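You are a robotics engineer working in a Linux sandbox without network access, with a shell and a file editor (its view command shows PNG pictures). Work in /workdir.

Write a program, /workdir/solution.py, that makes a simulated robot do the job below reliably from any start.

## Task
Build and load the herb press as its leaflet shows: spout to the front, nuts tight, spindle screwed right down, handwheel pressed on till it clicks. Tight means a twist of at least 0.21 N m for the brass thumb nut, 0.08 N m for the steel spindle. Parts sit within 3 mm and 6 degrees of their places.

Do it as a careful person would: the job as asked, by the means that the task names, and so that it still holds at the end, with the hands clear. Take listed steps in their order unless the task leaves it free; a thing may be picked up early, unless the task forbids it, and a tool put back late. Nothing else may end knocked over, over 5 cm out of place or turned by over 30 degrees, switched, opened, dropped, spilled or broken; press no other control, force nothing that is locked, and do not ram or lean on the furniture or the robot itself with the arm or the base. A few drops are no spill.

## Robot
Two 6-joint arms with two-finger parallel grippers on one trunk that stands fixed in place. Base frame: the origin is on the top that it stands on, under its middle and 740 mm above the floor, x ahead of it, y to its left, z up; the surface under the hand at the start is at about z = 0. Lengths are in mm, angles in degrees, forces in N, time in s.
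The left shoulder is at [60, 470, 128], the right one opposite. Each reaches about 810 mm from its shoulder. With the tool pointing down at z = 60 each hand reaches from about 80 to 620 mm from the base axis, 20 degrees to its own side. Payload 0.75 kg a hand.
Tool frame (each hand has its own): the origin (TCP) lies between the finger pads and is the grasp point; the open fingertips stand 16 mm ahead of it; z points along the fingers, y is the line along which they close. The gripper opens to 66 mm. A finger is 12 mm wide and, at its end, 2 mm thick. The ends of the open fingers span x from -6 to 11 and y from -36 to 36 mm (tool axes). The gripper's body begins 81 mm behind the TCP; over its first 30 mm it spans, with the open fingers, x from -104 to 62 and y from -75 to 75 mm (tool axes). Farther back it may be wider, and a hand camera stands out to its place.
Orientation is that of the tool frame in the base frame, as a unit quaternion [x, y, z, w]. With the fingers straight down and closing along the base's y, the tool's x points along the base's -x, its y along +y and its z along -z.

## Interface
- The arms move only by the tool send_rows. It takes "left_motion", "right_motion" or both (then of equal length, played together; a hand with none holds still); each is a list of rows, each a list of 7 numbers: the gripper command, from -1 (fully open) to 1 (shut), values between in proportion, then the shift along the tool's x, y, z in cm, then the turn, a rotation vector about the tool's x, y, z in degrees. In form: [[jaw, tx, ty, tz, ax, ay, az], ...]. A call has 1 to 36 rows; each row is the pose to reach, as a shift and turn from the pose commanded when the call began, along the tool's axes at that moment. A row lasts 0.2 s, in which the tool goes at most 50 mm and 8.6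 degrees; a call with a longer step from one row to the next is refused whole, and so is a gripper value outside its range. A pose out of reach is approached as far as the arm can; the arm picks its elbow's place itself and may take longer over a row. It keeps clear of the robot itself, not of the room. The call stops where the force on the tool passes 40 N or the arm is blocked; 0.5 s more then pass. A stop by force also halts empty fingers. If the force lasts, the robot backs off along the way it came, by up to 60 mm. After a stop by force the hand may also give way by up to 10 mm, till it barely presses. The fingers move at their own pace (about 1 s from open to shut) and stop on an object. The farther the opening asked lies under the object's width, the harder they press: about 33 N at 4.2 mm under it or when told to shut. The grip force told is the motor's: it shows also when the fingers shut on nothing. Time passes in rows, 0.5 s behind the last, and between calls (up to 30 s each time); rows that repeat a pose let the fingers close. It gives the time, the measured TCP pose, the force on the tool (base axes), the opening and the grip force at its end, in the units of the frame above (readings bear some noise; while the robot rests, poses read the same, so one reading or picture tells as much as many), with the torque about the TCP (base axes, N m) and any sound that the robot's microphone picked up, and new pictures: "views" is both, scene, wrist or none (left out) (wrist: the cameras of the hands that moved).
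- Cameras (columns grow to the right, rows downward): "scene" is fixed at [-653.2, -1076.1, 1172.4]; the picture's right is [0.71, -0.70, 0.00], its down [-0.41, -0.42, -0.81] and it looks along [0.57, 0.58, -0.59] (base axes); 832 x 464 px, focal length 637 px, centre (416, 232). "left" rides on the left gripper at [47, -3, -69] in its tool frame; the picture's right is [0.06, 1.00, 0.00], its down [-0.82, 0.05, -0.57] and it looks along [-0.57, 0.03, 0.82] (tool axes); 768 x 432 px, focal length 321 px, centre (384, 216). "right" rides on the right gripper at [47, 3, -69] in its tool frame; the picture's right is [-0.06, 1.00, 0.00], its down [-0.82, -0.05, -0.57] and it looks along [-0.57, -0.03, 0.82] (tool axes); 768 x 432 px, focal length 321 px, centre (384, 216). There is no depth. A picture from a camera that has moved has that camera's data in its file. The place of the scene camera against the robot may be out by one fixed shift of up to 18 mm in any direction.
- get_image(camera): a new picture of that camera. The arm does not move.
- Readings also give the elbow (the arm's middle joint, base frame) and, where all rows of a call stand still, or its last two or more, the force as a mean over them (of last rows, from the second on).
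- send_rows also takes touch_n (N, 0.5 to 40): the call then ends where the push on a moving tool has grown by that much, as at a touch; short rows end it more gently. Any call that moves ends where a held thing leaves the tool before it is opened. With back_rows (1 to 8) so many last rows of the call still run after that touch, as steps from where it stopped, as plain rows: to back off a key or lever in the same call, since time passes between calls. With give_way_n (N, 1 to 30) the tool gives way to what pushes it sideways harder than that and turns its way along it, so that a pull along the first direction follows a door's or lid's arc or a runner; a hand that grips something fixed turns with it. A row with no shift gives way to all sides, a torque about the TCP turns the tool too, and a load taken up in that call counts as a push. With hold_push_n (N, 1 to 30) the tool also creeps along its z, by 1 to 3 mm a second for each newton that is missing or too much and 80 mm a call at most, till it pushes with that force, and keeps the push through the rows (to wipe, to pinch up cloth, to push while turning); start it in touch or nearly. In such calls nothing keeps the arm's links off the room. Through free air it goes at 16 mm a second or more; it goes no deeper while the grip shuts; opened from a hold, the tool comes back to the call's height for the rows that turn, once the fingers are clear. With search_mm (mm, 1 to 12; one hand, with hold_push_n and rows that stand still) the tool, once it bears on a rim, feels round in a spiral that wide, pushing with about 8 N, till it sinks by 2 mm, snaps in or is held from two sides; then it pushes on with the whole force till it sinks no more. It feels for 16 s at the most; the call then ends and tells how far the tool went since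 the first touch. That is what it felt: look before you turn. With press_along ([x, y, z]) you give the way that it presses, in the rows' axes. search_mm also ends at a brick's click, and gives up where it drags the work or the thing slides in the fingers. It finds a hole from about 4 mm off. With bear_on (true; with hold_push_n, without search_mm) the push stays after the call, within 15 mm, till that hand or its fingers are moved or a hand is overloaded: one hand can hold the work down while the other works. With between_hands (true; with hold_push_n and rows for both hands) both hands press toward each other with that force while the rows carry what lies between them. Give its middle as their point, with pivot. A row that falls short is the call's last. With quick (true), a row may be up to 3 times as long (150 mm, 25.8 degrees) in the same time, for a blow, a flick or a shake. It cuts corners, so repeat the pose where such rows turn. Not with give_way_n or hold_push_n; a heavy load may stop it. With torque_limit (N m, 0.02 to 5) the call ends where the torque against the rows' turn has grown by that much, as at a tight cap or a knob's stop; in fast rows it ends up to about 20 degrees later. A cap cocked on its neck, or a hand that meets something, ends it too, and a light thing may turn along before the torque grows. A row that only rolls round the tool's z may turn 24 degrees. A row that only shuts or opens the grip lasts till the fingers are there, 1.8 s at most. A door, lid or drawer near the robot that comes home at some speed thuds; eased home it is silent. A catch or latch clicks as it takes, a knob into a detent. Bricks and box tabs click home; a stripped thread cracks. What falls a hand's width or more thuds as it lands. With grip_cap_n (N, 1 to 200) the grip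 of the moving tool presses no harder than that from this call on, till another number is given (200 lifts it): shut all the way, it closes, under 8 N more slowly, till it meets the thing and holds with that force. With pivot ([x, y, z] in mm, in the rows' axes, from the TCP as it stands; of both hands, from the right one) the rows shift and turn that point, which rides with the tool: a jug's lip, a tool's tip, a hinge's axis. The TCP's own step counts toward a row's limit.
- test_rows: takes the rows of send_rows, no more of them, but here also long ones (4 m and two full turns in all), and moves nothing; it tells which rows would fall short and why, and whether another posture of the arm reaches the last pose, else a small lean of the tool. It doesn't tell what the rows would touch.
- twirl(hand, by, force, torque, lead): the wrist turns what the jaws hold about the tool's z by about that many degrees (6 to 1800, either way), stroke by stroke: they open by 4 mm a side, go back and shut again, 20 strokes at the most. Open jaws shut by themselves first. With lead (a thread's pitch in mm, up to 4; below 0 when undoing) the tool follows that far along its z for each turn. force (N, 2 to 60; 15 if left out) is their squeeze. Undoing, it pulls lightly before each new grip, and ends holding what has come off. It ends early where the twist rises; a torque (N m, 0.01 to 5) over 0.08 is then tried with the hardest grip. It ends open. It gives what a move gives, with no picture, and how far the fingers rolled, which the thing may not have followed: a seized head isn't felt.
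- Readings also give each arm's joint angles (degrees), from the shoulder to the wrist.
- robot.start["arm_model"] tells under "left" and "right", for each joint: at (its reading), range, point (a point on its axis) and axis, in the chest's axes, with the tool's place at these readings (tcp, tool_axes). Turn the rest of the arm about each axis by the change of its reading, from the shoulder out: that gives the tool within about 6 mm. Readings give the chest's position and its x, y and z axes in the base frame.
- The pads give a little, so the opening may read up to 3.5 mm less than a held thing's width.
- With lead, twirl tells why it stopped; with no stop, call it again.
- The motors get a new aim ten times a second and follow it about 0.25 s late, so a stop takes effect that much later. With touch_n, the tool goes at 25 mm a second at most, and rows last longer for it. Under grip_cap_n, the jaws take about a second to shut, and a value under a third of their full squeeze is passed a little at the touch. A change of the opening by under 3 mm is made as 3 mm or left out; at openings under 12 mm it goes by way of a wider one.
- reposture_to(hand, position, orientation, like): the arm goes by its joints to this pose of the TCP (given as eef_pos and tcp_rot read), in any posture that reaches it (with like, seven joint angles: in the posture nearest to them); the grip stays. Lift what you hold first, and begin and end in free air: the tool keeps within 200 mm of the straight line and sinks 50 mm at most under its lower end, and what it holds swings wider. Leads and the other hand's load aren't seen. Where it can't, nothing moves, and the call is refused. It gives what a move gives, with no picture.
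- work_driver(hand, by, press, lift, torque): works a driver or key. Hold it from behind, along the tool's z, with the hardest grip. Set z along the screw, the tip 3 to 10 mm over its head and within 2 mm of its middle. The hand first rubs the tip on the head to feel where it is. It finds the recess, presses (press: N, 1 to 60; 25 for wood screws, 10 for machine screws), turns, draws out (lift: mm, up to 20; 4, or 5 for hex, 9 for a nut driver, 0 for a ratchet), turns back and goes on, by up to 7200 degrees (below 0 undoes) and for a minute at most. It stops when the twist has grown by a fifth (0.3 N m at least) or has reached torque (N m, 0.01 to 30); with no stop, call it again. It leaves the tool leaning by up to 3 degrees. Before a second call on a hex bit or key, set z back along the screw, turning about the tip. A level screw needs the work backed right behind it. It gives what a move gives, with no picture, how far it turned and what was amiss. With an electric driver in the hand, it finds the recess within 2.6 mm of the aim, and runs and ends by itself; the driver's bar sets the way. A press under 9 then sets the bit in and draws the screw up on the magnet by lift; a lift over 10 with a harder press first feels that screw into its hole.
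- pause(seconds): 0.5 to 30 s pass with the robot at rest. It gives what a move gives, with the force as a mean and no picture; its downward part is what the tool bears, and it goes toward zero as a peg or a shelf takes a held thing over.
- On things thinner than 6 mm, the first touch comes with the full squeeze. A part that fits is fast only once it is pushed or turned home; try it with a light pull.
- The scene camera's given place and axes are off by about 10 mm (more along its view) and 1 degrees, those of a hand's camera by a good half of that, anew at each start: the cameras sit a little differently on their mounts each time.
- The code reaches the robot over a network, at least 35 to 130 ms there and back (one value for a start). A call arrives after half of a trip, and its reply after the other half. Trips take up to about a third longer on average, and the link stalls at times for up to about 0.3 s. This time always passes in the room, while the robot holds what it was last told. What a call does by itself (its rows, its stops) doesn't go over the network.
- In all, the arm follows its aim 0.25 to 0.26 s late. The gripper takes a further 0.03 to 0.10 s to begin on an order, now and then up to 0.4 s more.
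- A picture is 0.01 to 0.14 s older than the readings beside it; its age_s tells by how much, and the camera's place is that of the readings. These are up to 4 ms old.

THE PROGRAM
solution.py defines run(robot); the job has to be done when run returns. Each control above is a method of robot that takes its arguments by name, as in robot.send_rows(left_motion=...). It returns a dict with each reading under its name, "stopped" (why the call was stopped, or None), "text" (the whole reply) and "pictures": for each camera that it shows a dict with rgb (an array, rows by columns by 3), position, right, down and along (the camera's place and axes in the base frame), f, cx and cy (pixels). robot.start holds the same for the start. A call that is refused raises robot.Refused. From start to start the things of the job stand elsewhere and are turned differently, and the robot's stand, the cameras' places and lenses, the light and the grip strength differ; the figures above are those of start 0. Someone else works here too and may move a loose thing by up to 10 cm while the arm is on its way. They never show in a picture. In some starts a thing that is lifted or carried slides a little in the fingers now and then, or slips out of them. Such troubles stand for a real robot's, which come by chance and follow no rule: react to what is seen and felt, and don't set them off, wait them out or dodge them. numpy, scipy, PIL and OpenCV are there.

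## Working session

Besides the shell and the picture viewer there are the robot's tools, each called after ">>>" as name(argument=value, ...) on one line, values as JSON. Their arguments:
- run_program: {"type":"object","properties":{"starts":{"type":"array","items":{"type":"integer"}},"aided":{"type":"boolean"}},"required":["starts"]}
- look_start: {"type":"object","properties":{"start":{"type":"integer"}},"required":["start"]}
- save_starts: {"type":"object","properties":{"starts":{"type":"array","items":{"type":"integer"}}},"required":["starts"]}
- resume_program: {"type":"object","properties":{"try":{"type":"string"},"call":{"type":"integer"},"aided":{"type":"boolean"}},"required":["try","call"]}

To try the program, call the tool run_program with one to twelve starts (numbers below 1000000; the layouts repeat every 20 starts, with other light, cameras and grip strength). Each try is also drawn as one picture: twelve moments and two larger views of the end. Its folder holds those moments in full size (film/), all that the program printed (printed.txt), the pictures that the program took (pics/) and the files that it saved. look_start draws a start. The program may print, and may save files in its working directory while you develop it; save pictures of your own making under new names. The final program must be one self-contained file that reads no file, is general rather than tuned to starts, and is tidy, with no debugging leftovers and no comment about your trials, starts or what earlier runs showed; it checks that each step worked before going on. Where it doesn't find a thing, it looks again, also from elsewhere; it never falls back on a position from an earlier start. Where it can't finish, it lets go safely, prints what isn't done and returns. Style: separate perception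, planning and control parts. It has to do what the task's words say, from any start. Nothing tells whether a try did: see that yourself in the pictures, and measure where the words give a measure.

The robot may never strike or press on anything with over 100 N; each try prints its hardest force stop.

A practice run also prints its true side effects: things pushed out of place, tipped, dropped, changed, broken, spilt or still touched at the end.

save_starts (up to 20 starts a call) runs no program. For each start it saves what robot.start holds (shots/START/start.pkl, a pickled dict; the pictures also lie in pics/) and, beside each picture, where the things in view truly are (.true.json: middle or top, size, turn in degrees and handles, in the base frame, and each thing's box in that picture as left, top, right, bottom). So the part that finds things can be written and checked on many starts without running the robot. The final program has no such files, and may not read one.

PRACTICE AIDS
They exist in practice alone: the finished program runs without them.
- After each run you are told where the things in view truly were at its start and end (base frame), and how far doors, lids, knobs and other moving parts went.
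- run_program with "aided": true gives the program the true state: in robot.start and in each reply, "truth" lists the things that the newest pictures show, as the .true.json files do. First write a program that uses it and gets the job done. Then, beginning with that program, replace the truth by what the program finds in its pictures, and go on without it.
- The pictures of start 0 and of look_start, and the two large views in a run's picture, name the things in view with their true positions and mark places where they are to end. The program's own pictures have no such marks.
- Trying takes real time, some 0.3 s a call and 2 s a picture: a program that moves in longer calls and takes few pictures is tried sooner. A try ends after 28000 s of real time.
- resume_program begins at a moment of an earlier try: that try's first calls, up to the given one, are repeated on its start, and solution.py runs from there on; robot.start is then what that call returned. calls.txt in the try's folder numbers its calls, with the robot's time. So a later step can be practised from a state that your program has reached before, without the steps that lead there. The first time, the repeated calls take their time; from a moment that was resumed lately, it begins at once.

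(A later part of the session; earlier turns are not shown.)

```bash
cd /workdir && cat src/c1_edges.py src/c2_calibration.py
```

```text
# ======================================================================================
# Perception: fitting shapes to the edges in a picture
# ======================================================================================

class View:
    """A picture with the pose of its camera (x right, y down, z along the view)."""

    def __init__(self, picture, pose, blockers=()):
        self.rgb = np.ascontiguousarray(picture["rgb"], np.uint8)
        self.focal = float(picture["f"])
        self.centre = np.array([picture["cx"], picture["cy"]]) - 0.5
        self.pose = pose
        self.blockers = list(blockers)
        self._slopes = {}

    @property
    def eye(self):
        return self.pose[:3, 3]

    def project(self, points):
        local = (np.asarray(points, float) - self.eye) @ self.pose[:3, :3]
        depth = np.maximum(local[..., 2], 1e-3)
        return self.centre + self.focal * local[..., :2] / depth[..., None], depth

    def rays(self, pixels):
        flat = (np.asarray(pixels, float) - self.centre) / self.focal
        return np.concatenate([flat, np.ones(flat.shape[:-1] + (1,))], axis=-1) @ self.pose[:3, :3].T

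    def on_level(self, pixels, z):
        """Where the rays through these pixels meet the level plane at height z."""
        rays = self.rays(pixels)
        return self.eye + rays * ((z - self.eye[2]) / np.minimum(rays[..., 2:], -1e-3))

    def within(self, pixels, margin=3):
        size = np.array(self.rgb.shape[1::-1])
        return np.all((pixels > margin) & (pixels < size - 1 - margin), axis=-1)

    def sees(self, points, blockers=()):
        """Which points lie in the picture with nothing known in front of them."""
        pixels, depth = self.project(points)
        seen = self.within(pixels) & (depth > 15)
        for body in (*self.blockers, *blockers):
            seen[seen] = ~body.crossed(self.eye, points[seen] - self.eye, 0.99, 1.0)
        return seen

    def colours(self, pixels):
        return sample(self.rgb, pixels).astype(float)

    def slopes(self, blur):
        """Colour gradients along x and y, as a share of the brightness nearby."""
        if blur not in self._slopes:
            smooth = cv2.GaussianBlur(self.rgb.astype(np.float32), (0, 0), blur)
            level = cv2.GaussianBlur(smooth.mean(axis=2), (0, 0), 7)[..., None] + 40
            gain = max(blur, 1.0) / (8 * level)
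            self._slopes[blur] = (cv2.Sobel(smooth, -1, 1, 0) * gain, cv2.Sobel(smooth, -1, 0, 1) * gain)
        return self._slopes[blur]

    def contrast(self, pixels, normals, tints, blur):
        """Edge strength, 0 to 1, across each sample's normal at each of its trial pixels."""
        gx, gy = (sample(slope, pixels) for slope in self.slopes(blur))
        nx, ny = (normals[:, i, None, None].astype(np.float32) for i in (0, 1))
        across, along = gx * nx + gy * ny, gy * nx - gx * ny
        plain = np.sqrt((across ** 2).sum(axis=2)) * 0.7
        tinted = -(across * tints[:, None, :].astype(np.float32)).sum(axis=2)
        strength = np.where(tints.any(axis=1)[:, None], tinted, plain)
        strength = np.maximum(strength - 0.35 * np.sqrt((along ** 2).sum(axis=2)) - 0.004, 0)
        return strength / (strength + 0.04)


def sample(image, pixels):
    flat = np.clip(pixels, -1, 4000).astype(np.float32).reshape(-1, 2)
    rows = np.pad(flat, ((0, 256 - len(flat) % 256), (0, 0))).reshape(-1, 256, 2)
    values = cv2.remap(image, rows, None, cv2.INTER_LINEAR, borderMode=cv2.BORDER_REPLICATE)
    return values.reshape(-1, 3)[:len(flat)].reshape(np.shape(pixels)[:-1] + (3,))


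@dataclass
class Outline:
    """The edge samples of some bodies that a view should show."""
    points: np.ndarray
    pixels: np.ndarray
    normals: np.ndarray
    tints: np.ndarray
    index: np.ndarray
    total: int

    def __len__(self):
        return len(self.points)


def outline(view, bodies, blockers=(), margin=1.0):
    """Finds the visible edge samples; those on a tinted silhouette get outward normals."""
    eye, columns, total = view.eye, [], 0
    for body in bodies:
        points, tangents, straight = body.shape.edges(carry(inverse(body.pose), eye))
        points, tangents = carry(body.pose, points), tangents @ body.pose[:3, :3].T
        index = total + np.arange(len(points))
        total += len(points)
        pixels, depth = view.project(points)
        rays = points - eye
        lengths = np.linalg.norm(rays, axis=1)
        sideways = np.cross(rays / lengths[:, None], tangents)
        keep = view.within(pixels) & (depth > 15) & (np.linalg.norm(sideways, axis=1) > 0.15)
        for other in bodies:
            keep &= ~other.crossed(eye, rays, 1 - 1.5 / lengths, -0.25 if other is body else 0.1)
        for other in (*view.blockers, *blockers):
            keep &= ~other.crossed(eye, rays, 1 - 1.5 / lengths, margin)
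        points, pixels, rays, index, straight = (a[keep] for a in (points, pixels, rays, index, straight))
        sideways = unit(sideways[keep])
        sign = np.zeros(len(points))
        if body.shape.tint.any() or body.shape.soft:
            for side in (-1, 1):
                sign -= side * body.crossed(eye, rays + 0.9 * side * sideways, np.inf)
        step = view.project(points + tangents[keep] * 0.1)[0] - pixels
        normals = unit(np.c_[-step[:, 1], step[:, 0]])
        outward = view.project(points + 0.1 * sideways * np.where(sign < 0, -1, 1)[:, None])[0] - pixels
        normals *= np.where((normals * outward).sum(axis=1) < 0, -1, 1)[:, None]
        tints, shown = np.outer((sign != 0) & straight, body.shape.tint), (sign != 0) | (not body.shape.soft)
        columns.append([a[shown] for a in (points, pixels, normals, tints, index)])
    return Outline(*(np.concatenate(column) for column in zip(*columns)), total)


def pixel_jacobian(view, points, pivot):
    """How the pixels of points move with a small twist of them about the pivot."""
    local = (points - view.eye) @ view.pose[:3, :3]
    axes = view.pose[:3, :3].T
    by_shift = axes[None, :2] - local[:, :2, None] / local[:, 2, None, None] * axes[None, 2:]
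    by_shift = by_shift * (view.focal / local[:, 2, None, None])
    return np.concatenate([by_shift, np.cross((points - pivot)[:, None, :], by_shift)], axis=2)


def edge_candidates(view, edges, reach, blur):
    """Offsets along each normal at which the picture has an edge, and their strengths."""
    step = 0.5 if reach < 6 else 1.0
    offsets = np.arange(-reach - step, reach + 1.5 * step, step)
    trial = edges.pixels[:, None] + offsets[None, :, None] * edges.normals[:, None]
    profile = view.contrast(trial, edges.normals, edges.tints, blur)
    before, here, after = profile[:, :-2], profile[:, 1:-1], profile[:, 2:]
    peak = (here > before) & (here >= after)
    fraction = 0.5 * (after - before) / np.maximum(2 * here - before - after, 1e-6)
    return offsets[1:-1] + step * np.where(peak, fraction, 0), np.where(peak, here, 0)


@dataclass
class Fit:
    """The motion that lays bodies onto a picture, and how well the picture bears it out.

    score counts all edges alike; balanced gives as much weight to those in the direction that matches worst.
    """
    motion: np.ndarray
    information: np.ndarray
    score: float
    balanced: float
    seen: float
    count: int


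NO_FIT = Fit(np.eye(4), np.zeros((6, 6)), 0.0, 0.0, 0.0, 0)


def best_slides(view, edges, pivot, cov, count):
    """Twists that slide the whole outline to where it meets most edges, best first."""
    mean = pixel_jacobian(view, edges.points, pivot).mean(axis=0)
    play = mean @ cov @ mean.T
    reach = np.minimum(2.8 * np.sqrt(np.diag(play)), 90)
    if reach.max() < 2.5:
        return [np.zeros(6)]
    step, blur = (1.0, 0.8) if reach.max() < 12 else (2.0, 1.5) if reach.max() < 50 else (3.0, 2.2)
    xs, ys = (step * np.arange(-np.ceil(r / step), np.ceil(r / step) + 1) for r in reach)
    slides = np.stack(np.meshgrid(xs, ys), axis=-1)
    flat = slides.reshape(-1, 2)
    some = slice(None, None, len(edges) // 160 + 1)
    trial = edges.pixels[some, None] + flat[None]
    score = view.contrast(trial, edges.normals[some], edges.tints[some], blur).mean(axis=0)
    score = score * np.exp(-0.02 * np.einsum("ni,ij,nj->n", flat, np.linalg.inv(play), flat))
    score = score.reshape(slides.shape[:2])
    peaks = np.argwhere((score == ndimage.maximum_filter(score, 5)) & (score >= 0.7 * score.max()))
    peaks = sorted(map(tuple, peaks), key=lambda p: -score[p])[:count]
    return [cov @ mean.T @ np.linalg.solve(play, slides[p]) for p in peaks]


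def refine(view, bodies, pivot, cov, twist, blockers, widths, size_doubt):
    """Draws an outline onto the edges near it, looking less and less far around.

    A seventh unknown lets the outline swell, so that an error of size isn't taken for one of distance.
    """
    prior, swell = np.linalg.inv(linalg.block_diag(cov, size_doubt ** 2)), 0.0
    for width in widths:
        move = motion(twist, pivot)
        edges = outline(view, [body.moved(move) for body in bodies], blockers)
        if len(edges) < 8:
            return NO_FIT
        offsets, strengths = edge_candidates(view, edges, np.ceil(2.5 * width + 1), 0.8 if width < 3 else 1.5)
        rows = np.einsum("ni,nij->nj", edges.normals, pixel_jacobian(view, edges.points, pivot + twist[:3]))
        rows = np.c_[rows, (rows[:, :3] * (edges.points - edges.points.mean(axis=0))).sum(axis=1)]
        change = np.r_[np.zeros(6), swell]
        for _ in range(4):
            miss = offsets - (rows @ change)[:, None]
            share = strengths ** 2 * np.exp(-0.5 * (miss / width) ** 2)
            weight = share.sum(axis=1) / (share.sum(axis=1) + 0.12)
            aim = (share * offsets).sum(axis=1) / (share.sum(axis=1) + 1e-9)
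            weighted = rows.T * (weight / max(width, 1.3) ** 2)
            information = weighted @ rows
            change = np.linalg.solve(information + prior, weighted @ aim - prior @ np.r_[twist, 0])
        twist, swell = np.r_[twist[:3] + change[:3], rot_log(rot_exp(change[3:6]) @ rot_exp(twist[3:]))], change[6]
    support = (strengths * np.exp(-0.5 * (miss / (width + 0.3)) ** 2)).max(axis=1)
    worst = linalg.eigvalsh(edges.normals.T * support @ edges.normals, edges.normals.T @ edges.normals + 0.1 * np.eye(2))[0]
    likely = np.exp(-0.004 * np.r_[twist, swell] @ prior @ np.r_[twist, swell])
    return Fit(motion(twist, pivot), information[:6, :6], likely * support.mean(), likely * (support.mean() + worst) / 2,
               len(edges) / edges.total, len(edges))


def fit_bodies(view, bodies, pivot, cov, blockers=(), width=2.5, tries=3, size_doubt=1e-5):
    """Fits bodies that move as one; cov tells how far they may shift and turn about the pivot."""
    edges = outline(view, bodies, blockers)
    if len(edges) < 8:
        return NO_FIT
    finest = 0.8 + bodies[0].shape.ripple * view.focal / view.project(edges.points)[1].mean()
    widths = [max(w, finest) for w in (9, 6, 4, 2.5, 1.6, 1.1, 0.8) if w <= width]
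    fits = [refine(view, bodies, pivot, cov, start, blockers, widths, size_doubt)
            for start in best_slides(view, edges, pivot, cov, tries)]
    return max(fits, key=lambda fit: fit.score * min(fit.count / len(edges), 1) ** 0.5, default=NO_FIT)


# ======================================================================================
# Perception: where a hand truly is
# ======================================================================================

class Calibration:
    """Learns from sightings of the press where a tool truly is at given joint readings.

    Its parameters are the joints' offsets, the sag of four joints under the hand's weight,
    a shift of the whole arm and a displacement of the tool. What they leave unexplained is
    kept as a local correction that fades with the change of posture and with age.
    """

    PRIOR = np.r_[np.array([1.2, 1.0, 1.0, 2.8, 2.0, 2.8]) * DEG, np.full(4, 0.5 * DEG),
                  12, 12, 1.0, 0.35, 0.35, 0.6, 0.15 * DEG, 0.15 * DEG]
    LOCAL_JOINTS = np.array([0.04, 0.06, 0.06, 0.1, 0.1, 0.1]) * DEG
    LOCAL_REACH, MEMORY = 0.3, 36

    def __init__(self, linkage):
        self.linkage = linkage
        self.values = np.zeros(len(self.PRIOR))
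        self.sightings = []
        self._weights, self._inverse, self._slopes, self._local = np.zeros(0), np.zeros((0, 0)), [], []

    def _levers(self, q):
        pose, points, axes = self.linkage.chain(q)
        torques = np.cross(UP, pose[:3, 3] - 100 * pose[:3, 2] - points[1:5])
        return (torques * axes[1:5]).sum(axis=1) / 300

    def _offsets(self, q):
        return self.values[:6] + np.r_[0, self.values[6:10] * self._levers(q), 0]

    def _tool(self):
        return frame(self.values[13:16], rot_exp([*self.values[16:18], 0]))

    def _modelled(self, q):
        return shifted(self.linkage.forward(q + self._offsets(q)) @ self._tool(), self.values[10:13])

    def _slope(self, q):
        """The tool's twist for a change of each parameter."""
        joints, axes = self.linkage.jacobian(q), self.linkage.forward(q)[:3, :3]
        tool = np.block([[axes, np.zeros((3, 2))], [np.zeros((3, 3)), axes[:, :2]]])
        return np.hstack([joints, joints[:, 1:5] * self._levers(q), np.eye(6)[:, :3], tool])

    def _local_root(self, q):
        return np.hstack([self.linkage.jacobian(q) * self.LOCAL_JOINTS, 0.25 * np.eye(6)[:, :3]])

    def _local_link(self, q, age):
        """The covariance of the local correction at q with that at each sighting."""
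        postures = np.array([sighting[0] for sighting in self.sightings])
        ages = np.arange(len(postures))[::-1]
        near = np.exp(-0.5 * ((postures - q) ** 2).sum(axis=1) / self.LOCAL_REACH ** 2 - np.abs(ages - age) / 12)
        return (self._local_root(q) @ np.vstack(self._local).T) * np.repeat(near, 6)

    def _correction(self, q):
        return self._local_link(q, 0) @ self._weights if self.sightings else np.zeros(6)

    def pose(self, q):
        return displaced(self._modelled(q), self._correction(q))

    def rough_joints(self, pose):
        """The joint readings for a true pose, to within a few millimetres."""
        return self.linkage.solve(shifted(pose, -self.values[10:13])) - self.values[:6]

    def slack(self, pose):
        """What an arm has to spare at a pose: the least of degrees in a joint and of mm in reach."""
        q, linkage = self.rough_joints(pose), self.linkage
        reach = np.linalg.norm(linkage.wrist(pose) - self.values[10:13] - linkage.shoulder)
        joints = np.minimum(q - linkage.LOW, linkage.HIGH - q) / DEG * [3, 1, 1, 1, 1, 1] - 5
        return min(joints.min(), linkage.REACH - reach)

    def reachable(self, pose, point=(0, 0, 0)):
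        """The pose, leant if need be about a point that rides with the tool."""
        pose = shifted(pose, -self.values[10:13])
        return shifted(self.linkage.leant(pose, carry(pose, point)), self.values[10:13])

    def posture(self, pose):
        """The joint readings that bring the tool nearest to a pose."""
        return np.clip(self.joints(self.reachable(pose)), self.linkage.LOW, self.linkage.HIGH)

    def joints(self, pose):
        """The joint readings at which the tool truly has this pose."""
        q = self.rough_joints(pose)
        for _ in range(2):
            plain = shifted(displaced(pose, -self._correction(q)), -self.values[10:13]) @ inverse(self._tool())
            q = self.linkage.solve(plain) - self._offsets(q)
        return q

    def doubt(self, q):
        """The covariance of the tool's pose at these readings."""
        slope, root = self._slope(q) * self.PRIOR, self._local_root(q)
        cov = slope @ slope.T + root @ root.T
        if self.sightings:
            link = slope @ self._slopes.T + self._local_link(q, 0)
            cov = cov - link @ self._inverse @ link.T
        return cov + spread(0.3, 0.08)

    def add(self, q, pose, information):
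        """Takes in a sighting: the tool's true pose at readings q, and how well it was seen."""
        noise = np.linalg.inv(0.1 * information + np.linalg.inv(spread(100, 30))) + spread(0.12, 0.05)
        self.sightings.append((q, pose, noise))
        if len(self.sightings) > self.MEMORY:
            del self.sightings[self.MEMORY // 3]
        self._solve()

    def _solve(self):
        postures, poses, noises = zip(*self.sightings)
        self._slopes = np.vstack([self._slope(q) * self.PRIOR for q in postures])
        self._local = [self._local_root(q) for q in postures]
        local = np.vstack([self._local_link(q, len(postures) - 1 - i) for i, q in enumerate(postures)])
        self._inverse = np.linalg.inv(self._slopes @ self._slopes.T + local + linalg.block_diag(*noises))
        for _ in range(3):
            misses = np.concatenate([twist_between(self._modelled(q), pose) for q, pose in zip(postures, poses)])
            self._weights = self._inverse @ (misses + self._slopes @ (self.values / self.PRIOR))
            self.values = self.PRIOR * (self._slopes.T @ self._weights)

    def move_world(self, shift):
        """Follows a shift of the frame in which the sightings were given."""
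        self.sightings = [(q, shifted(pose, shift), noise) for q, pose, noise in self.sightings]
        if self.sightings:
            self._solve()


class Camera:
    """A hand's camera: how it sits on the hand, where that hand is, and how it shows the table's wood."""

    def __init__(self, side, linkage):
        self.side, self.mount = side, camera_mount(side)
        self.calibration = Calibration(linkage)
        self.wood = np.zeros(3)

    def learn_mount(self, shots):
        """Finds the camera's place on the hand from where it sees the fingers."""
        nominal, twists = camera_mount(self.side), []
        for shot in shots:
            view = View(shot.picture, nominal)
            fit = fit_bodies(view, [Body(finger_shape(round(shot.gap, 1)))], view.eye, spread(4, 0.4), width=9)
            twists.append((fit.score, twist_between(nominal, inverse(fit.motion) @ nominal)))
        best = max(score for score, _ in twists)
        self.mount = displaced(nominal, np.median([twist for score, twist in twists if score >= 0.9 * best], axis=0))


class Shot(View):
    """A picture from a hand's camera, placed by the joint readings that go with it."""

    def __init__(self, picture, camera, q, gap):
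        super().__init__(picture, None)
        self.picture, self.camera, self.q, self.gap = picture, camera, q, gap
        self.update()

    def update(self):
        """Places the shot anew by what the calibration has learnt."""
        self.tool = self.camera.calibration.pose(self.q)
        self.pose = self.tool @ self.camera.mount
        self.blockers = [Body(finger_shape(round(self.gap)), self.tool)]

    def doubt(self, point):
        """The covariance, about a point, of the scene's pose as this shot places it."""
        lever = np.eye(6)
        lever[:3, 3:] = np.cross(point - self.tool[:3, 3], np.eye(3))
        return lever @ self.camera.calibration.doubt(self.q) @ lever.T

    def tones(self, points):
        """Redness, blueness and brightness at these points, as logarithms against the table's wood."""
        red, green, blue = np.moveaxis(np.log(self.colours(self.project(points)[0]) + 6), -1, 0)
        return np.stack([red - green, blue - green, green], axis=-1) - self.camera.wood
```

```bash
cd /workdir && cat src/c3_finding.py src/c4_scene.py
```

```text
# ======================================================================================
# Perception: finding the press, the parts and the bare table
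# ======================================================================================

TABLE_LOW, TABLE_HIGH = np.array([0.0, -600.0]), np.array([760.0, 600.0])


def level_grid(low, high, step, z):
    xs, ys = (np.arange(a, b, step) for a, b in zip(low, high))
    return np.stack(np.broadcast_arrays(xs[:, None], ys[None, :], float(z)), axis=-1)


def likeness(tones, ranges):
    """How well colours match these ranges, from 0 to 1."""
    low, high = np.transpose(ranges)
    excess = np.maximum(np.maximum(low - tones, tones - high), 0) / [0.045, 0.055, 0.12]
    return np.exp(-0.5 * (excess ** 2).sum(axis=-1))


def edge_field(image):
    """The edges of an image as complex numbers: strength from 0 to 1, at twice their angle."""
    slope = cv2.Sobel(image, -1, 1, 0) + 1j * cv2.Sobel(image, -1, 0, 1)
    doubled = (slope ** 2).reshape(*image.shape[:2], -1).sum(axis=2)
    return doubled / (np.abs(doubled) + 0.35)


def level_maps(shots, points, ranges):
    """Lays the shots onto a level grid; gives their mean likeness to a colour, and their mean edges."""
    colour, edges, count = (np.zeros(points.shape[:2], kind) for kind in (float, complex, float))
    for shot in shots:
        seen = shot.sees(points)
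        if seen.any():
            window = ndimage.find_objects(seen.astype(int))[0]
            tones = shot.tones(points[window])
            weight = ndimage.binary_erosion(seen[window]) * 1e5 / ((points[window] - shot.eye) ** 2).sum(axis=2)
            colour[window] += weight * likeness(tones, ranges)
            edges[window] += weight * edge_field(tones * [2, 2, 1])
            count[window] += weight
    return colour / np.maximum(count, 0.3), edges / np.maximum(count, 0.3)


def correlate(image, kernel):
    return cv2.filter2D(image.astype(np.float32), -1, kernel.astype(np.float32), borderType=cv2.BORDER_CONSTANT)


def learn_wood(camera, shots):
    """Takes the commonest colour on the table's plane as that of its wood."""
    camera.wood = np.zeros(3)
    points = level_grid((100, -400), (500, 400), 10, 0).reshape(-1, 3)
    tones = np.vstack([shot.tones(points[shot.sees(points)]) for shot in shots])
    for _ in range(3):
        camera.wood = np.median(tones, axis=0)
        tones = tones[np.linalg.norm((tones - camera.wood) * [1, 1, 0.3], axis=1) < 0.2]


def blue_plate(shots):
    """The rough pose of the base, from where the shots show most blue; None if there is too little."""
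    points = level_grid(TABLE_LOW, TABLE_HIGH, 4, PLATE_TOP)
    blue, _ = level_maps(shots, points, DEEP_BLUE)
    plate, found = np.pad(np.ones((29, 47)), ((14, 14), (5, 5))) / (29 * 47), []
    for yaw in range(-40, 41, 5):
        share = correlate(blue, ndimage.rotate(plate, yaw, reshape=False, order=1))
        cell = np.unravel_index(share.argmax(), share.shape)
        found.append((share[cell] - 0.002 * abs(yaw), frame(points[cell] * [1, 1, 0], rot_z(yaw * DEG))))
    share, pose = max(found, key=lambda item: item[0])
    return pose if share > 0.45 else None


def base_bodies(pose):
    return [Body(shape, pose) for shape in BASE_SHAPES]


def sight_base(shot, base, blockers=()):
    """Teaches a hand where it is from the base in its picture; tells whether the base was seen."""
    calibration, tcp = shot.camera.calibration, shot.tool[:3, 3]
    width = 9 if len(calibration.sightings) < 3 else 4
    fit = fit_bodies(shot, base_bodies(base), tcp, 2 * shot.doubt(tcp), blockers, width, tries=4)
    if fit.score < (0.42 if fit.count >= 70 else 0.55) or fit.count < 35:
        return False
    calibration.add(shot.q, inverse(fit.motion) @ shot.tool, fit.information)
    shot.update()
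    return True


def calibrate(camera, shots, rough, base):
    """Calibrates a hand from its shots of the base, which it has seen at about the rough pose."""
    shots = sorted(shots, key=lambda shot: -len(outline(shot, base_bodies(rough))))
    fits = [fit_bodies(shot, base_bodies(rough), rough[:3, 3], spread(9, 3), width=9, tries=4) for shot in shots[:3]]
    fit, first = max(zip(fits, shots), key=lambda pair: pair[0].score * pair[0].count ** 0.25)
    if fit.score < 0.38:
        return False
    camera.calibration.add(first.q, base @ inverse(fit.motion @ rough) @ first.tool, np.linalg.inv(spread(0.5, 0.2)))
    for shot in shots:
        shot.update()
        sight_base(shot, base)
    return len(camera.calibration.sightings) > 2


@functools.lru_cache(maxsize=None)
def stencils(kind, tilt, step):
    """For each way that a part may face: its yaw and the kernels that match its patch and its rim from above."""
    found, fine = [], 3
    for yaw in np.arange(0, 1 if kind.round and plumb(rot_y(tilt)) else 360, 7.5) * DEG:
        body = Body(kind.shape, frame(rotation=rot_z(yaw) @ rot_y(tilt)))
        half = int(np.abs(body.cloud[:, :2]).max() / step) + 6
        reach = (half + (fine - 1) / (2 * fine)) * step
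        cells = level_grid((-reach, -reach), (reach + 0.1, reach + 0.1), step / fine, 0)
        covered = body.crossed(1e5 * UP, cells.reshape(-1, 3) - 1e5 * UP, 2.0).reshape(cells.shape[:2])
        inside = cv2.resize(ndimage.binary_fill_holes(covered) * 1.0, (2 * half + 1,) * 2, interpolation=cv2.INTER_AREA)
        around = ndimage.binary_dilation(inside > 0, iterations=3) & (inside == 0)
        rim = edge_field(0.2 * inside)
        found.append((yaw, inside / inside.sum() - 0.5 * around / around.sum(), rim / np.abs(rim).sum()))
    return found


def proposals(shots, kind, rest, low, high, count, step=2.5):
    """Poses, resting as given, at which the shots show a patch of the kind's colour and outline."""
    tilt = round(tilt_of(rest), 3)
    points = level_grid(low, high, step, carry(rest, (0, 0, kind.face if tilt < 0.1 else kind.height / 2))[2])
    colour, edges = level_maps(shots, points, kind.tone_at(rest))
    best, yaws = np.zeros((2, *colour.shape))
    for yaw, patch, rim in stencils(kind, tilt, step):
        match = np.maximum(correlate(edges.real, rim.real) + correlate(edges.imag, rim.imag), 0)
        score = match * np.maximum(correlate(colour, patch) + 0.15, 0)
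        best, yaws = np.maximum(score, best), np.where(score > best, yaw, yaws)
    peaks = np.argwhere((best == ndimage.maximum_filter(best, 9)) & (best > max(0.02, 0.3 * best.max())))
    peaks = sorted(map(tuple, peaks), key=lambda cell: -best[cell])[:count]
    return [frame(points[cell] * [1, 1, 0], rot_z(yaws[cell])) @ rest for cell in peaks]


def face_likeness(shot, thing, blockers=()):
    """How well the colour where the thing shows matches its kind; None if too little of it is in view."""
    cloud, upright = thing.kind.shape.cloud, tilt_of(thing.pose) < 0.3
    points = cloud[cloud[:, 2] > thing.kind.face - 10] if upright else cloud
    points = carry(thing.pose, points * [0.85, 0.85, 1])
    points = points[shot.sees(points, blockers)]
    return likeness(shot.tones(points), thing.kind.tone_at(thing.pose)).mean() if len(points) > 8 else None


def bare_around(shot, thing, blockers):
    """How much of what a shot shows around a thing is wood, as it is around a loose part."""
    outward = (carry(thing.pose, thing.kind.shape.corners) - thing.middle) * [1, 1, 0]
    points = thing.middle * [1, 1, 0] + outward + 14 * unit(outward)
    tones = shot.tones(points[shot.sees(points, [*blockers, thing.body])])
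    return np.max([likeness(tones, wood) for wood in (WOOD, SHADED_WOOD, DARK_WOOD)], axis=0).mean() if len(tones) else 1


def best_shots(shots, thing, blockers):
    """The few shots that show most of a thing, best first."""
    shown = [(len(outline(shot, [thing.body], blockers)) / np.linalg.norm(thing.middle - shot.eye) ** 0.5, k)
             for k, shot in enumerate(shots) if shot.within(shot.project(thing.middle)[0], -40)]
    return [shots[k] for size, k in sorted(shown, reverse=True)[:3] if size > 0.5 * max(shown)[0]]


def confirm(shots, thing, blockers):
    """Fits a proposed thing in the shots that show it best; gives a score and the thing."""
    kind, pose = thing.kind, thing.pose
    plain = kind.round and plumb(pose)
    scores, twists = [], []
    for shot in best_shots(shots, thing, blockers):
        cov = spread((2.5, 2.5, 1.2), (0.3, 0.3, 0.1 if plain else 6)) + shot.doubt(thing.middle)
        fit = fit_bodies(shot, [thing.body], thing.middle, cov, blockers, 4, 2, size_doubt=0.01)
        colour = face_likeness(shot, Thing(kind, fit.motion @ pose), blockers)
        if fit.count > 20 and colour is not None:
            doubts = 0.3 + 1.4 * colour, 0.5 + 0.7 * bare_around(shot, thing, blockers), fit.seen / 0.3
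            scores.append(fit.balanced * np.minimum(doubts, 1).prod())
            twists.append(twist_between(pose, fit.motion @ pose))
    if not scores:
        return 0.0, thing
    twist = np.average(twists, axis=0, weights=np.power(scores, 4) + 1e-9) * [1, 1, 0, 0, 0, not plain]
    return np.mean(scores), Thing(kind, displaced(pose, twist))


def triangulate(shots, thing, blockers):
    """Fits a thing that may lie on or against something, at any height and tilt, to one shot after the other."""
    thing, cov = Thing(thing.kind, thing.pose), spread((5, 5, 8), 9)
    for _ in range(2):
        for shot in best_shots(shots, thing, blockers):
            doubt = shot.doubt(thing.middle)
            fit = fit_bodies(shot, [thing.body], thing.middle, cov + doubt, blockers, 6, size_doubt=0.01)
            noise = np.linalg.inv(0.1 * fit.information + np.linalg.inv(spread(100, 90))) + doubt
            cov = np.linalg.inv(np.linalg.inv(cov) + np.linalg.inv(noise))
            thing.pose = fit.motion @ thing.pose
    return thing


def matches(shots, kind, rests, known, count, low, high):
    """Places where a part may rest that leave room for the known bodies, as (score, thing), best first."""
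    found = [confirm(shots, Thing(kind, pose), known)
             for rest in rests for pose in proposals(shots, kind, rest, low, high, count)
             if not any(body.distance(carry(pose, [(0, 0, kind.face - 2)]))[0] < 0 for body in known)]
    return sorted(found, key=lambda match: -match[0])


def find_laid_out(shots, kind, count, known):
    """So many parts of a kind, or fewer, that rest as they are laid out for the job."""
    rests, chosen = [frame(kind.level * UP), *kind.tipped * (kind is SPINDLE)], []
    for score, thing in matches(shots, kind, rests, known, count + 4, TABLE_LOW, TABLE_HIGH):
        if score > 0.3 and all(np.linalg.norm(thing.middle - other.middle) > 1.6 * kind.radius for other in chosen):
            chosen.append(thing)
    return chosen[:count]


def guesses(shots, kind, known, centre, reach):
    """A few different ways in which a part may rest near a point; those that lie come both ways round."""
    found = []
    for _, thing in matches(shots, kind, kind.rests, known, 5, centre[:2] - reach, centre[:2] + reach):
        if len(found) < 7 and not any(np.linalg.norm(thing.middle - other.middle) < 25
                                      and abs(thing.pose[2, 2] - other.pose[2, 2]) < 0.01 for other in found):
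            found.append(thing)
            if not plumb(thing.pose) and len(kind.twins) <= 24:
                found.append(Thing(kind, motion(np.r_[0, 0, 0, np.pi * UP], thing.middle) @ thing.pose))
    return found


def find_stray(shots, lost, known, centre, reach):
    """The score and the likeliest pose, however it rests, of a lost thing within reach of a point.

    The place is that of the best match; of the poses at that place, the one that explains most edges wins.
    """
    kind, found = lost.kind, [(0.0, lost)]
    for thing in guesses(shots, kind, known, centre, reach):
        free = triangulate(shots, thing, known)
        shift = free.middle - thing.middle
        shift[2] = max(shift[2], -thing.body.bounds[0][2]) * (abs(shift[2]) > 4)
        for trust, option in ((1.0, Thing(kind, shifted(thing.pose, shift))), (0.92, free)):
            score, option = confirm(shots, option, known)
            trust *= 0.8 ** sum(np.linalg.norm(option.middle - miss) < 12 for miss in lost.misses[:-1])
            if option.body.bounds[0][2] > -4:
                found.append((trust * score, option))
    score, best = max(found, key=lambda match: match[0])
    shots = best_shots(shots, best, known)
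    rivals = [((share - 0.2) * sum(len(outline(shot, [thing.body], known)) for shot in shots), thing.pose)
              for share, thing in found if share >= 0.8 * score and np.linalg.norm(thing.middle - best.middle) < 20]
    return score, max(rivals, key=lambda rival: rival[0])[1]


class TableMap:
    """Where the table is bare, and how high whatever else stands on it may be."""

    STEP, CLUTTER_HEIGHT, BLOCK_HEIGHT, LEAFLET_SLOPE, LEAFLETS_FROM = 6.0, 85.0, 42.0, 1.45, 450.0

    def __init__(self, shots, known):
        self.points = level_grid(TABLE_LOW, TABLE_HIGH, self.STEP, 0)
        bare, board, seen = np.zeros((3, *self.points.shape[:2]), bool)
        for shot in shots:
            visible = shot.sees(self.points, known)
            for cells, tone, z in ((bare, WOOD, 0), (board, DARK_WOOD, BOARD_TOP)):
                alike = ndimage.uniform_filter(likeness(shot.tones(self.points + z * UP), tone), 2) > 0.5
                cells |= ndimage.binary_opening(alike & visible, np.ones((3, 3)))
            seen |= visible
        beside = cKDTree(np.vstack([body.cloud[:, :2] for body in known])).query(self.points[..., :2])[0]
        board = ndimage.binary_dilation(ndimage.binary_closing(board, iterations=3)) & ~bare
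        labels, _ = ndimage.label(ndimage.binary_closing(bare | (beside < 16)))
        clear = labels == np.bincount(labels[labels > 0]).argmax()
        self.room = ndimage.distance_transform_edt(clear & ~board) * self.STEP
        behind = np.cumsum(clear[::-1], axis=0)[::-1] == 0
        run = np.clip(np.cumsum(behind, axis=0) * self.STEP, 0, np.maximum(self.points[..., 0] - self.LEAFLETS_FROM, 0))
        clutter = ndimage.binary_opening(~clear & ~board & (seen | (run > 0)))
        self.height = np.maximum(clutter * np.clip(self.LEAFLET_SLOPE * run, self.CLUTTER_HEIGHT, 280),
                                 board * np.where(beside < 36, BOARD_TOP, self.BLOCK_HEIGHT))
        self.cloud = self._outer_points()

    def _outer_points(self):
        height = self.height[::2, ::2]
        lowest = ndimage.minimum_filter(height, 3)
        return np.array([(x, y, z) for (x, y, _), low, high in
                         zip(self.points[::2, ::2][height > 0], lowest[height > 0], height[height > 0])
                         for z in np.arange(high, low - 1e-3, -14)]).reshape(-1, 3)

    def room_at(self, point):
        """The distance from a point to the nearest place that isn't plain table."""
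        cell = np.round((point[:2] - TABLE_LOW) / self.STEP).astype(int)
        return self.room[tuple(np.clip(cell, 0, np.array(self.room.shape) - 1))]
# ======================================================================================
# Perception: keeping track of the scene
# ======================================================================================

class Trouble(Exception):
    """A step did not work."""


class Lost(Trouble):
    """A thing is not where it was believed to be."""

    def __init__(self, thing, why):
        super().__init__(f"the {thing.kind.name} {why}")
        thing.lost = True
        thing.misses.append(thing.middle)


class Scene:
    """All that is known of the table: the base, the parts and the rest."""

    def __init__(self, base):
        self.base = base
        self.things, self.fitted = [], []
        self.table = None

    def bodies(self, without=None):
        return base_bodies(self.base) + [thing.body for thing in self.things if thing is not without and not thing.lost]

    def blockers(self, shot, point, without=None):
        """The known bodies that are near enough to the line of sight to hide what is around a point."""
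        line = np.linspace(shot.eye, point, 12)
        return [body for body in self.bodies(without) if body.distance(line).min() < 130]

    def loose(self, kind):
        return [thing for thing in self.things if thing.kind is kind and thing not in self.fitted]

    def in_press(self, kind):
        return [thing for thing in self.fitted if thing.kind is kind][-1]

    def sight(self, shot):
        """Lets a hand take its bearings from the base, if its shot shows enough of it."""
        around = [thing.body for thing in self.things
                  if not thing.lost and np.linalg.norm(thing.middle - self.base[:3, 3]) < 330]
        return sight_base(shot, self.base, around)

    def locate(self, shot, thing, shift, turn):
        """Fits a thing that may be off by so many mm and degrees; gives its pose, or None if it isn't there."""
        blockers = self.blockers(shot, thing.middle, thing)
        cov = spread(shift, np.multiply(turn, 1 if thing.kind.tilt_shows else (0.2, 0.2, 1))) + shot.doubt(thing.middle)
        fit = fit_bodies(shot, [thing.body], thing.middle, cov, blockers, width=6, size_doubt=0.01)
        seen = Thing(thing.kind, fit.motion @ thing.pose)
        colour = face_likeness(shot, seen, blockers)
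        enough = 0.33 if colour is None else np.interp(colour, (0, 0.35), (0.37, 0.24))
        return seen.pose if fit.score > enough and fit.count > 25 else None

    def shows_inside(self, shot, thing):
        """Whether a shot into the cylinder shows this thing's colour uppermost."""
        points = Tube(16, thing.kind.face, thing.kind.face + 0.1).surface(3) + thing.pose[:3, 3]
        points = points[shot.sees(points, self.blockers(shot, thing.middle, thing))]
        if len(points) < 25:
            return False
        tones = shot.tones(points)
        hues = {kind: likeness(tones, (*kind.tone[:2], (-9, 9))).mean() for kind in (SIEVE, BAG, DIVIDER)}
        return max(hues, key=hues.get) is thing.kind


class Hold:
    """A thing in a hand; grip is its pose in the tool frame."""

    FIRM, SLID = spread((0.8, 0.3, 0.7), (0.5, 1.2, 1.5)), spread((3, 0.4, 4), (0.7, 5, 2))

    def __init__(self, thing, grasp, tool):
        self.thing, self.grasp, self.origin = thing, grasp, thing.pose
        planned = inverse(grasp.pose)
        pinch = carry(planned, grasp.pinch)
        actual = inverse(tool) @ thing.pose
        twist = np.r_[carry(actual, grasp.pinch) - pinch, twist_between(planned, actual)[3:]]
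        self.grip = motion(twist * [1, 0, 1, 0, 1, 0], pinch) @ planned

    @property
    def foot(self):
        """The middle of the thing's underside, in the tool frame."""
        return self.grip[:3, 3]

    def tool_for(self, pose):
        return pose @ inverse(self.grip)

    def _fits(self, shot):
        """The fits of the thing to a shot, if it sits as expected and if it has slid."""
        pose = shot.tool @ self.grip
        axes = linalg.block_diag(*[shot.tool[:3, :3]] * 2) * np.repeat([1, 1 if self.thing.kind.tilt_shows else 0.05], 3)
        pinch = carry(pose, self.grasp.pinch)
        spin = 2 * DEG * np.r_[np.cross(pose[:3, 2], pinch - pose[:3, 3]), pose[:3, 2]] * (not self.thing.kind.round)
        return [fit_bodies(shot, [Body(self.thing.kind.shape, pose)], pinch,
                           axes @ cov @ axes.T + np.outer(spin, spin), width=width, size_doubt=0.006)
                for cov, width in ((self.FIRM, 2.5), (self.SLID, 9))]

    def measure(self, shot):
        """Sees how the thing sits between the fingers; tells whether it could be made out."""
        firm, slid = self._fits(shot)
        fit = slid if slid.score > firm.score + 0.08 else firm
        if fit.score > 0.25:
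            self.grip = inverse(shot.tool) @ fit.motion @ shot.tool @ self.grip
        self.thing.pose = shot.tool @ self.grip
        return fit.score > 0.25

    def seems_to_have_slid(self, shot):
        firm, slid = self._fits(shot)
        return slid.score > 1.35 * firm.score


def first_scene(sweeps):
    """Makes sense of the first shots, which are given as (camera, its shots) for each hand."""
    roughs = []
    for camera, shots in sweeps:
        camera.learn_mount(shots[:5])
        for shot in shots:
            shot.update()
        learn_wood(camera, shots)
        roughs.append(blue_plate(shots))
    found = [pose for pose in roughs if pose is not None]
    if not found:
        raise Trouble("the base of the press was not found")
    base = displaced(found[0], twist_between(found[0], found[-1]) / 2)
    for (camera, shots), rough in zip(sweeps, roughs):
        if not calibrate(camera, shots, base if rough is None else rough, base):
            raise Trouble(f"the {camera.side} hand can't make out the base of the press")
    shift = -np.mean([camera.calibration.values[10:13] for camera, _ in sweeps], axis=0) * [1, 1, 0]
    scene, every = Scene(shifted(base, shift)), []
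    for camera, shots in sweeps:
        camera.calibration.move_world(shift)
        every += shots
    for shot in every:
        shot.update()
    for kind, count in Counter(KIT).items():
        found = find_laid_out(every, kind, count, scene.bodies())
        scene.things += found + [Thing(kind, scene.base, lost=True) for _ in range(count - len(found))]
    scene.table = TableMap(every, scene.bodies())
    return scene
```

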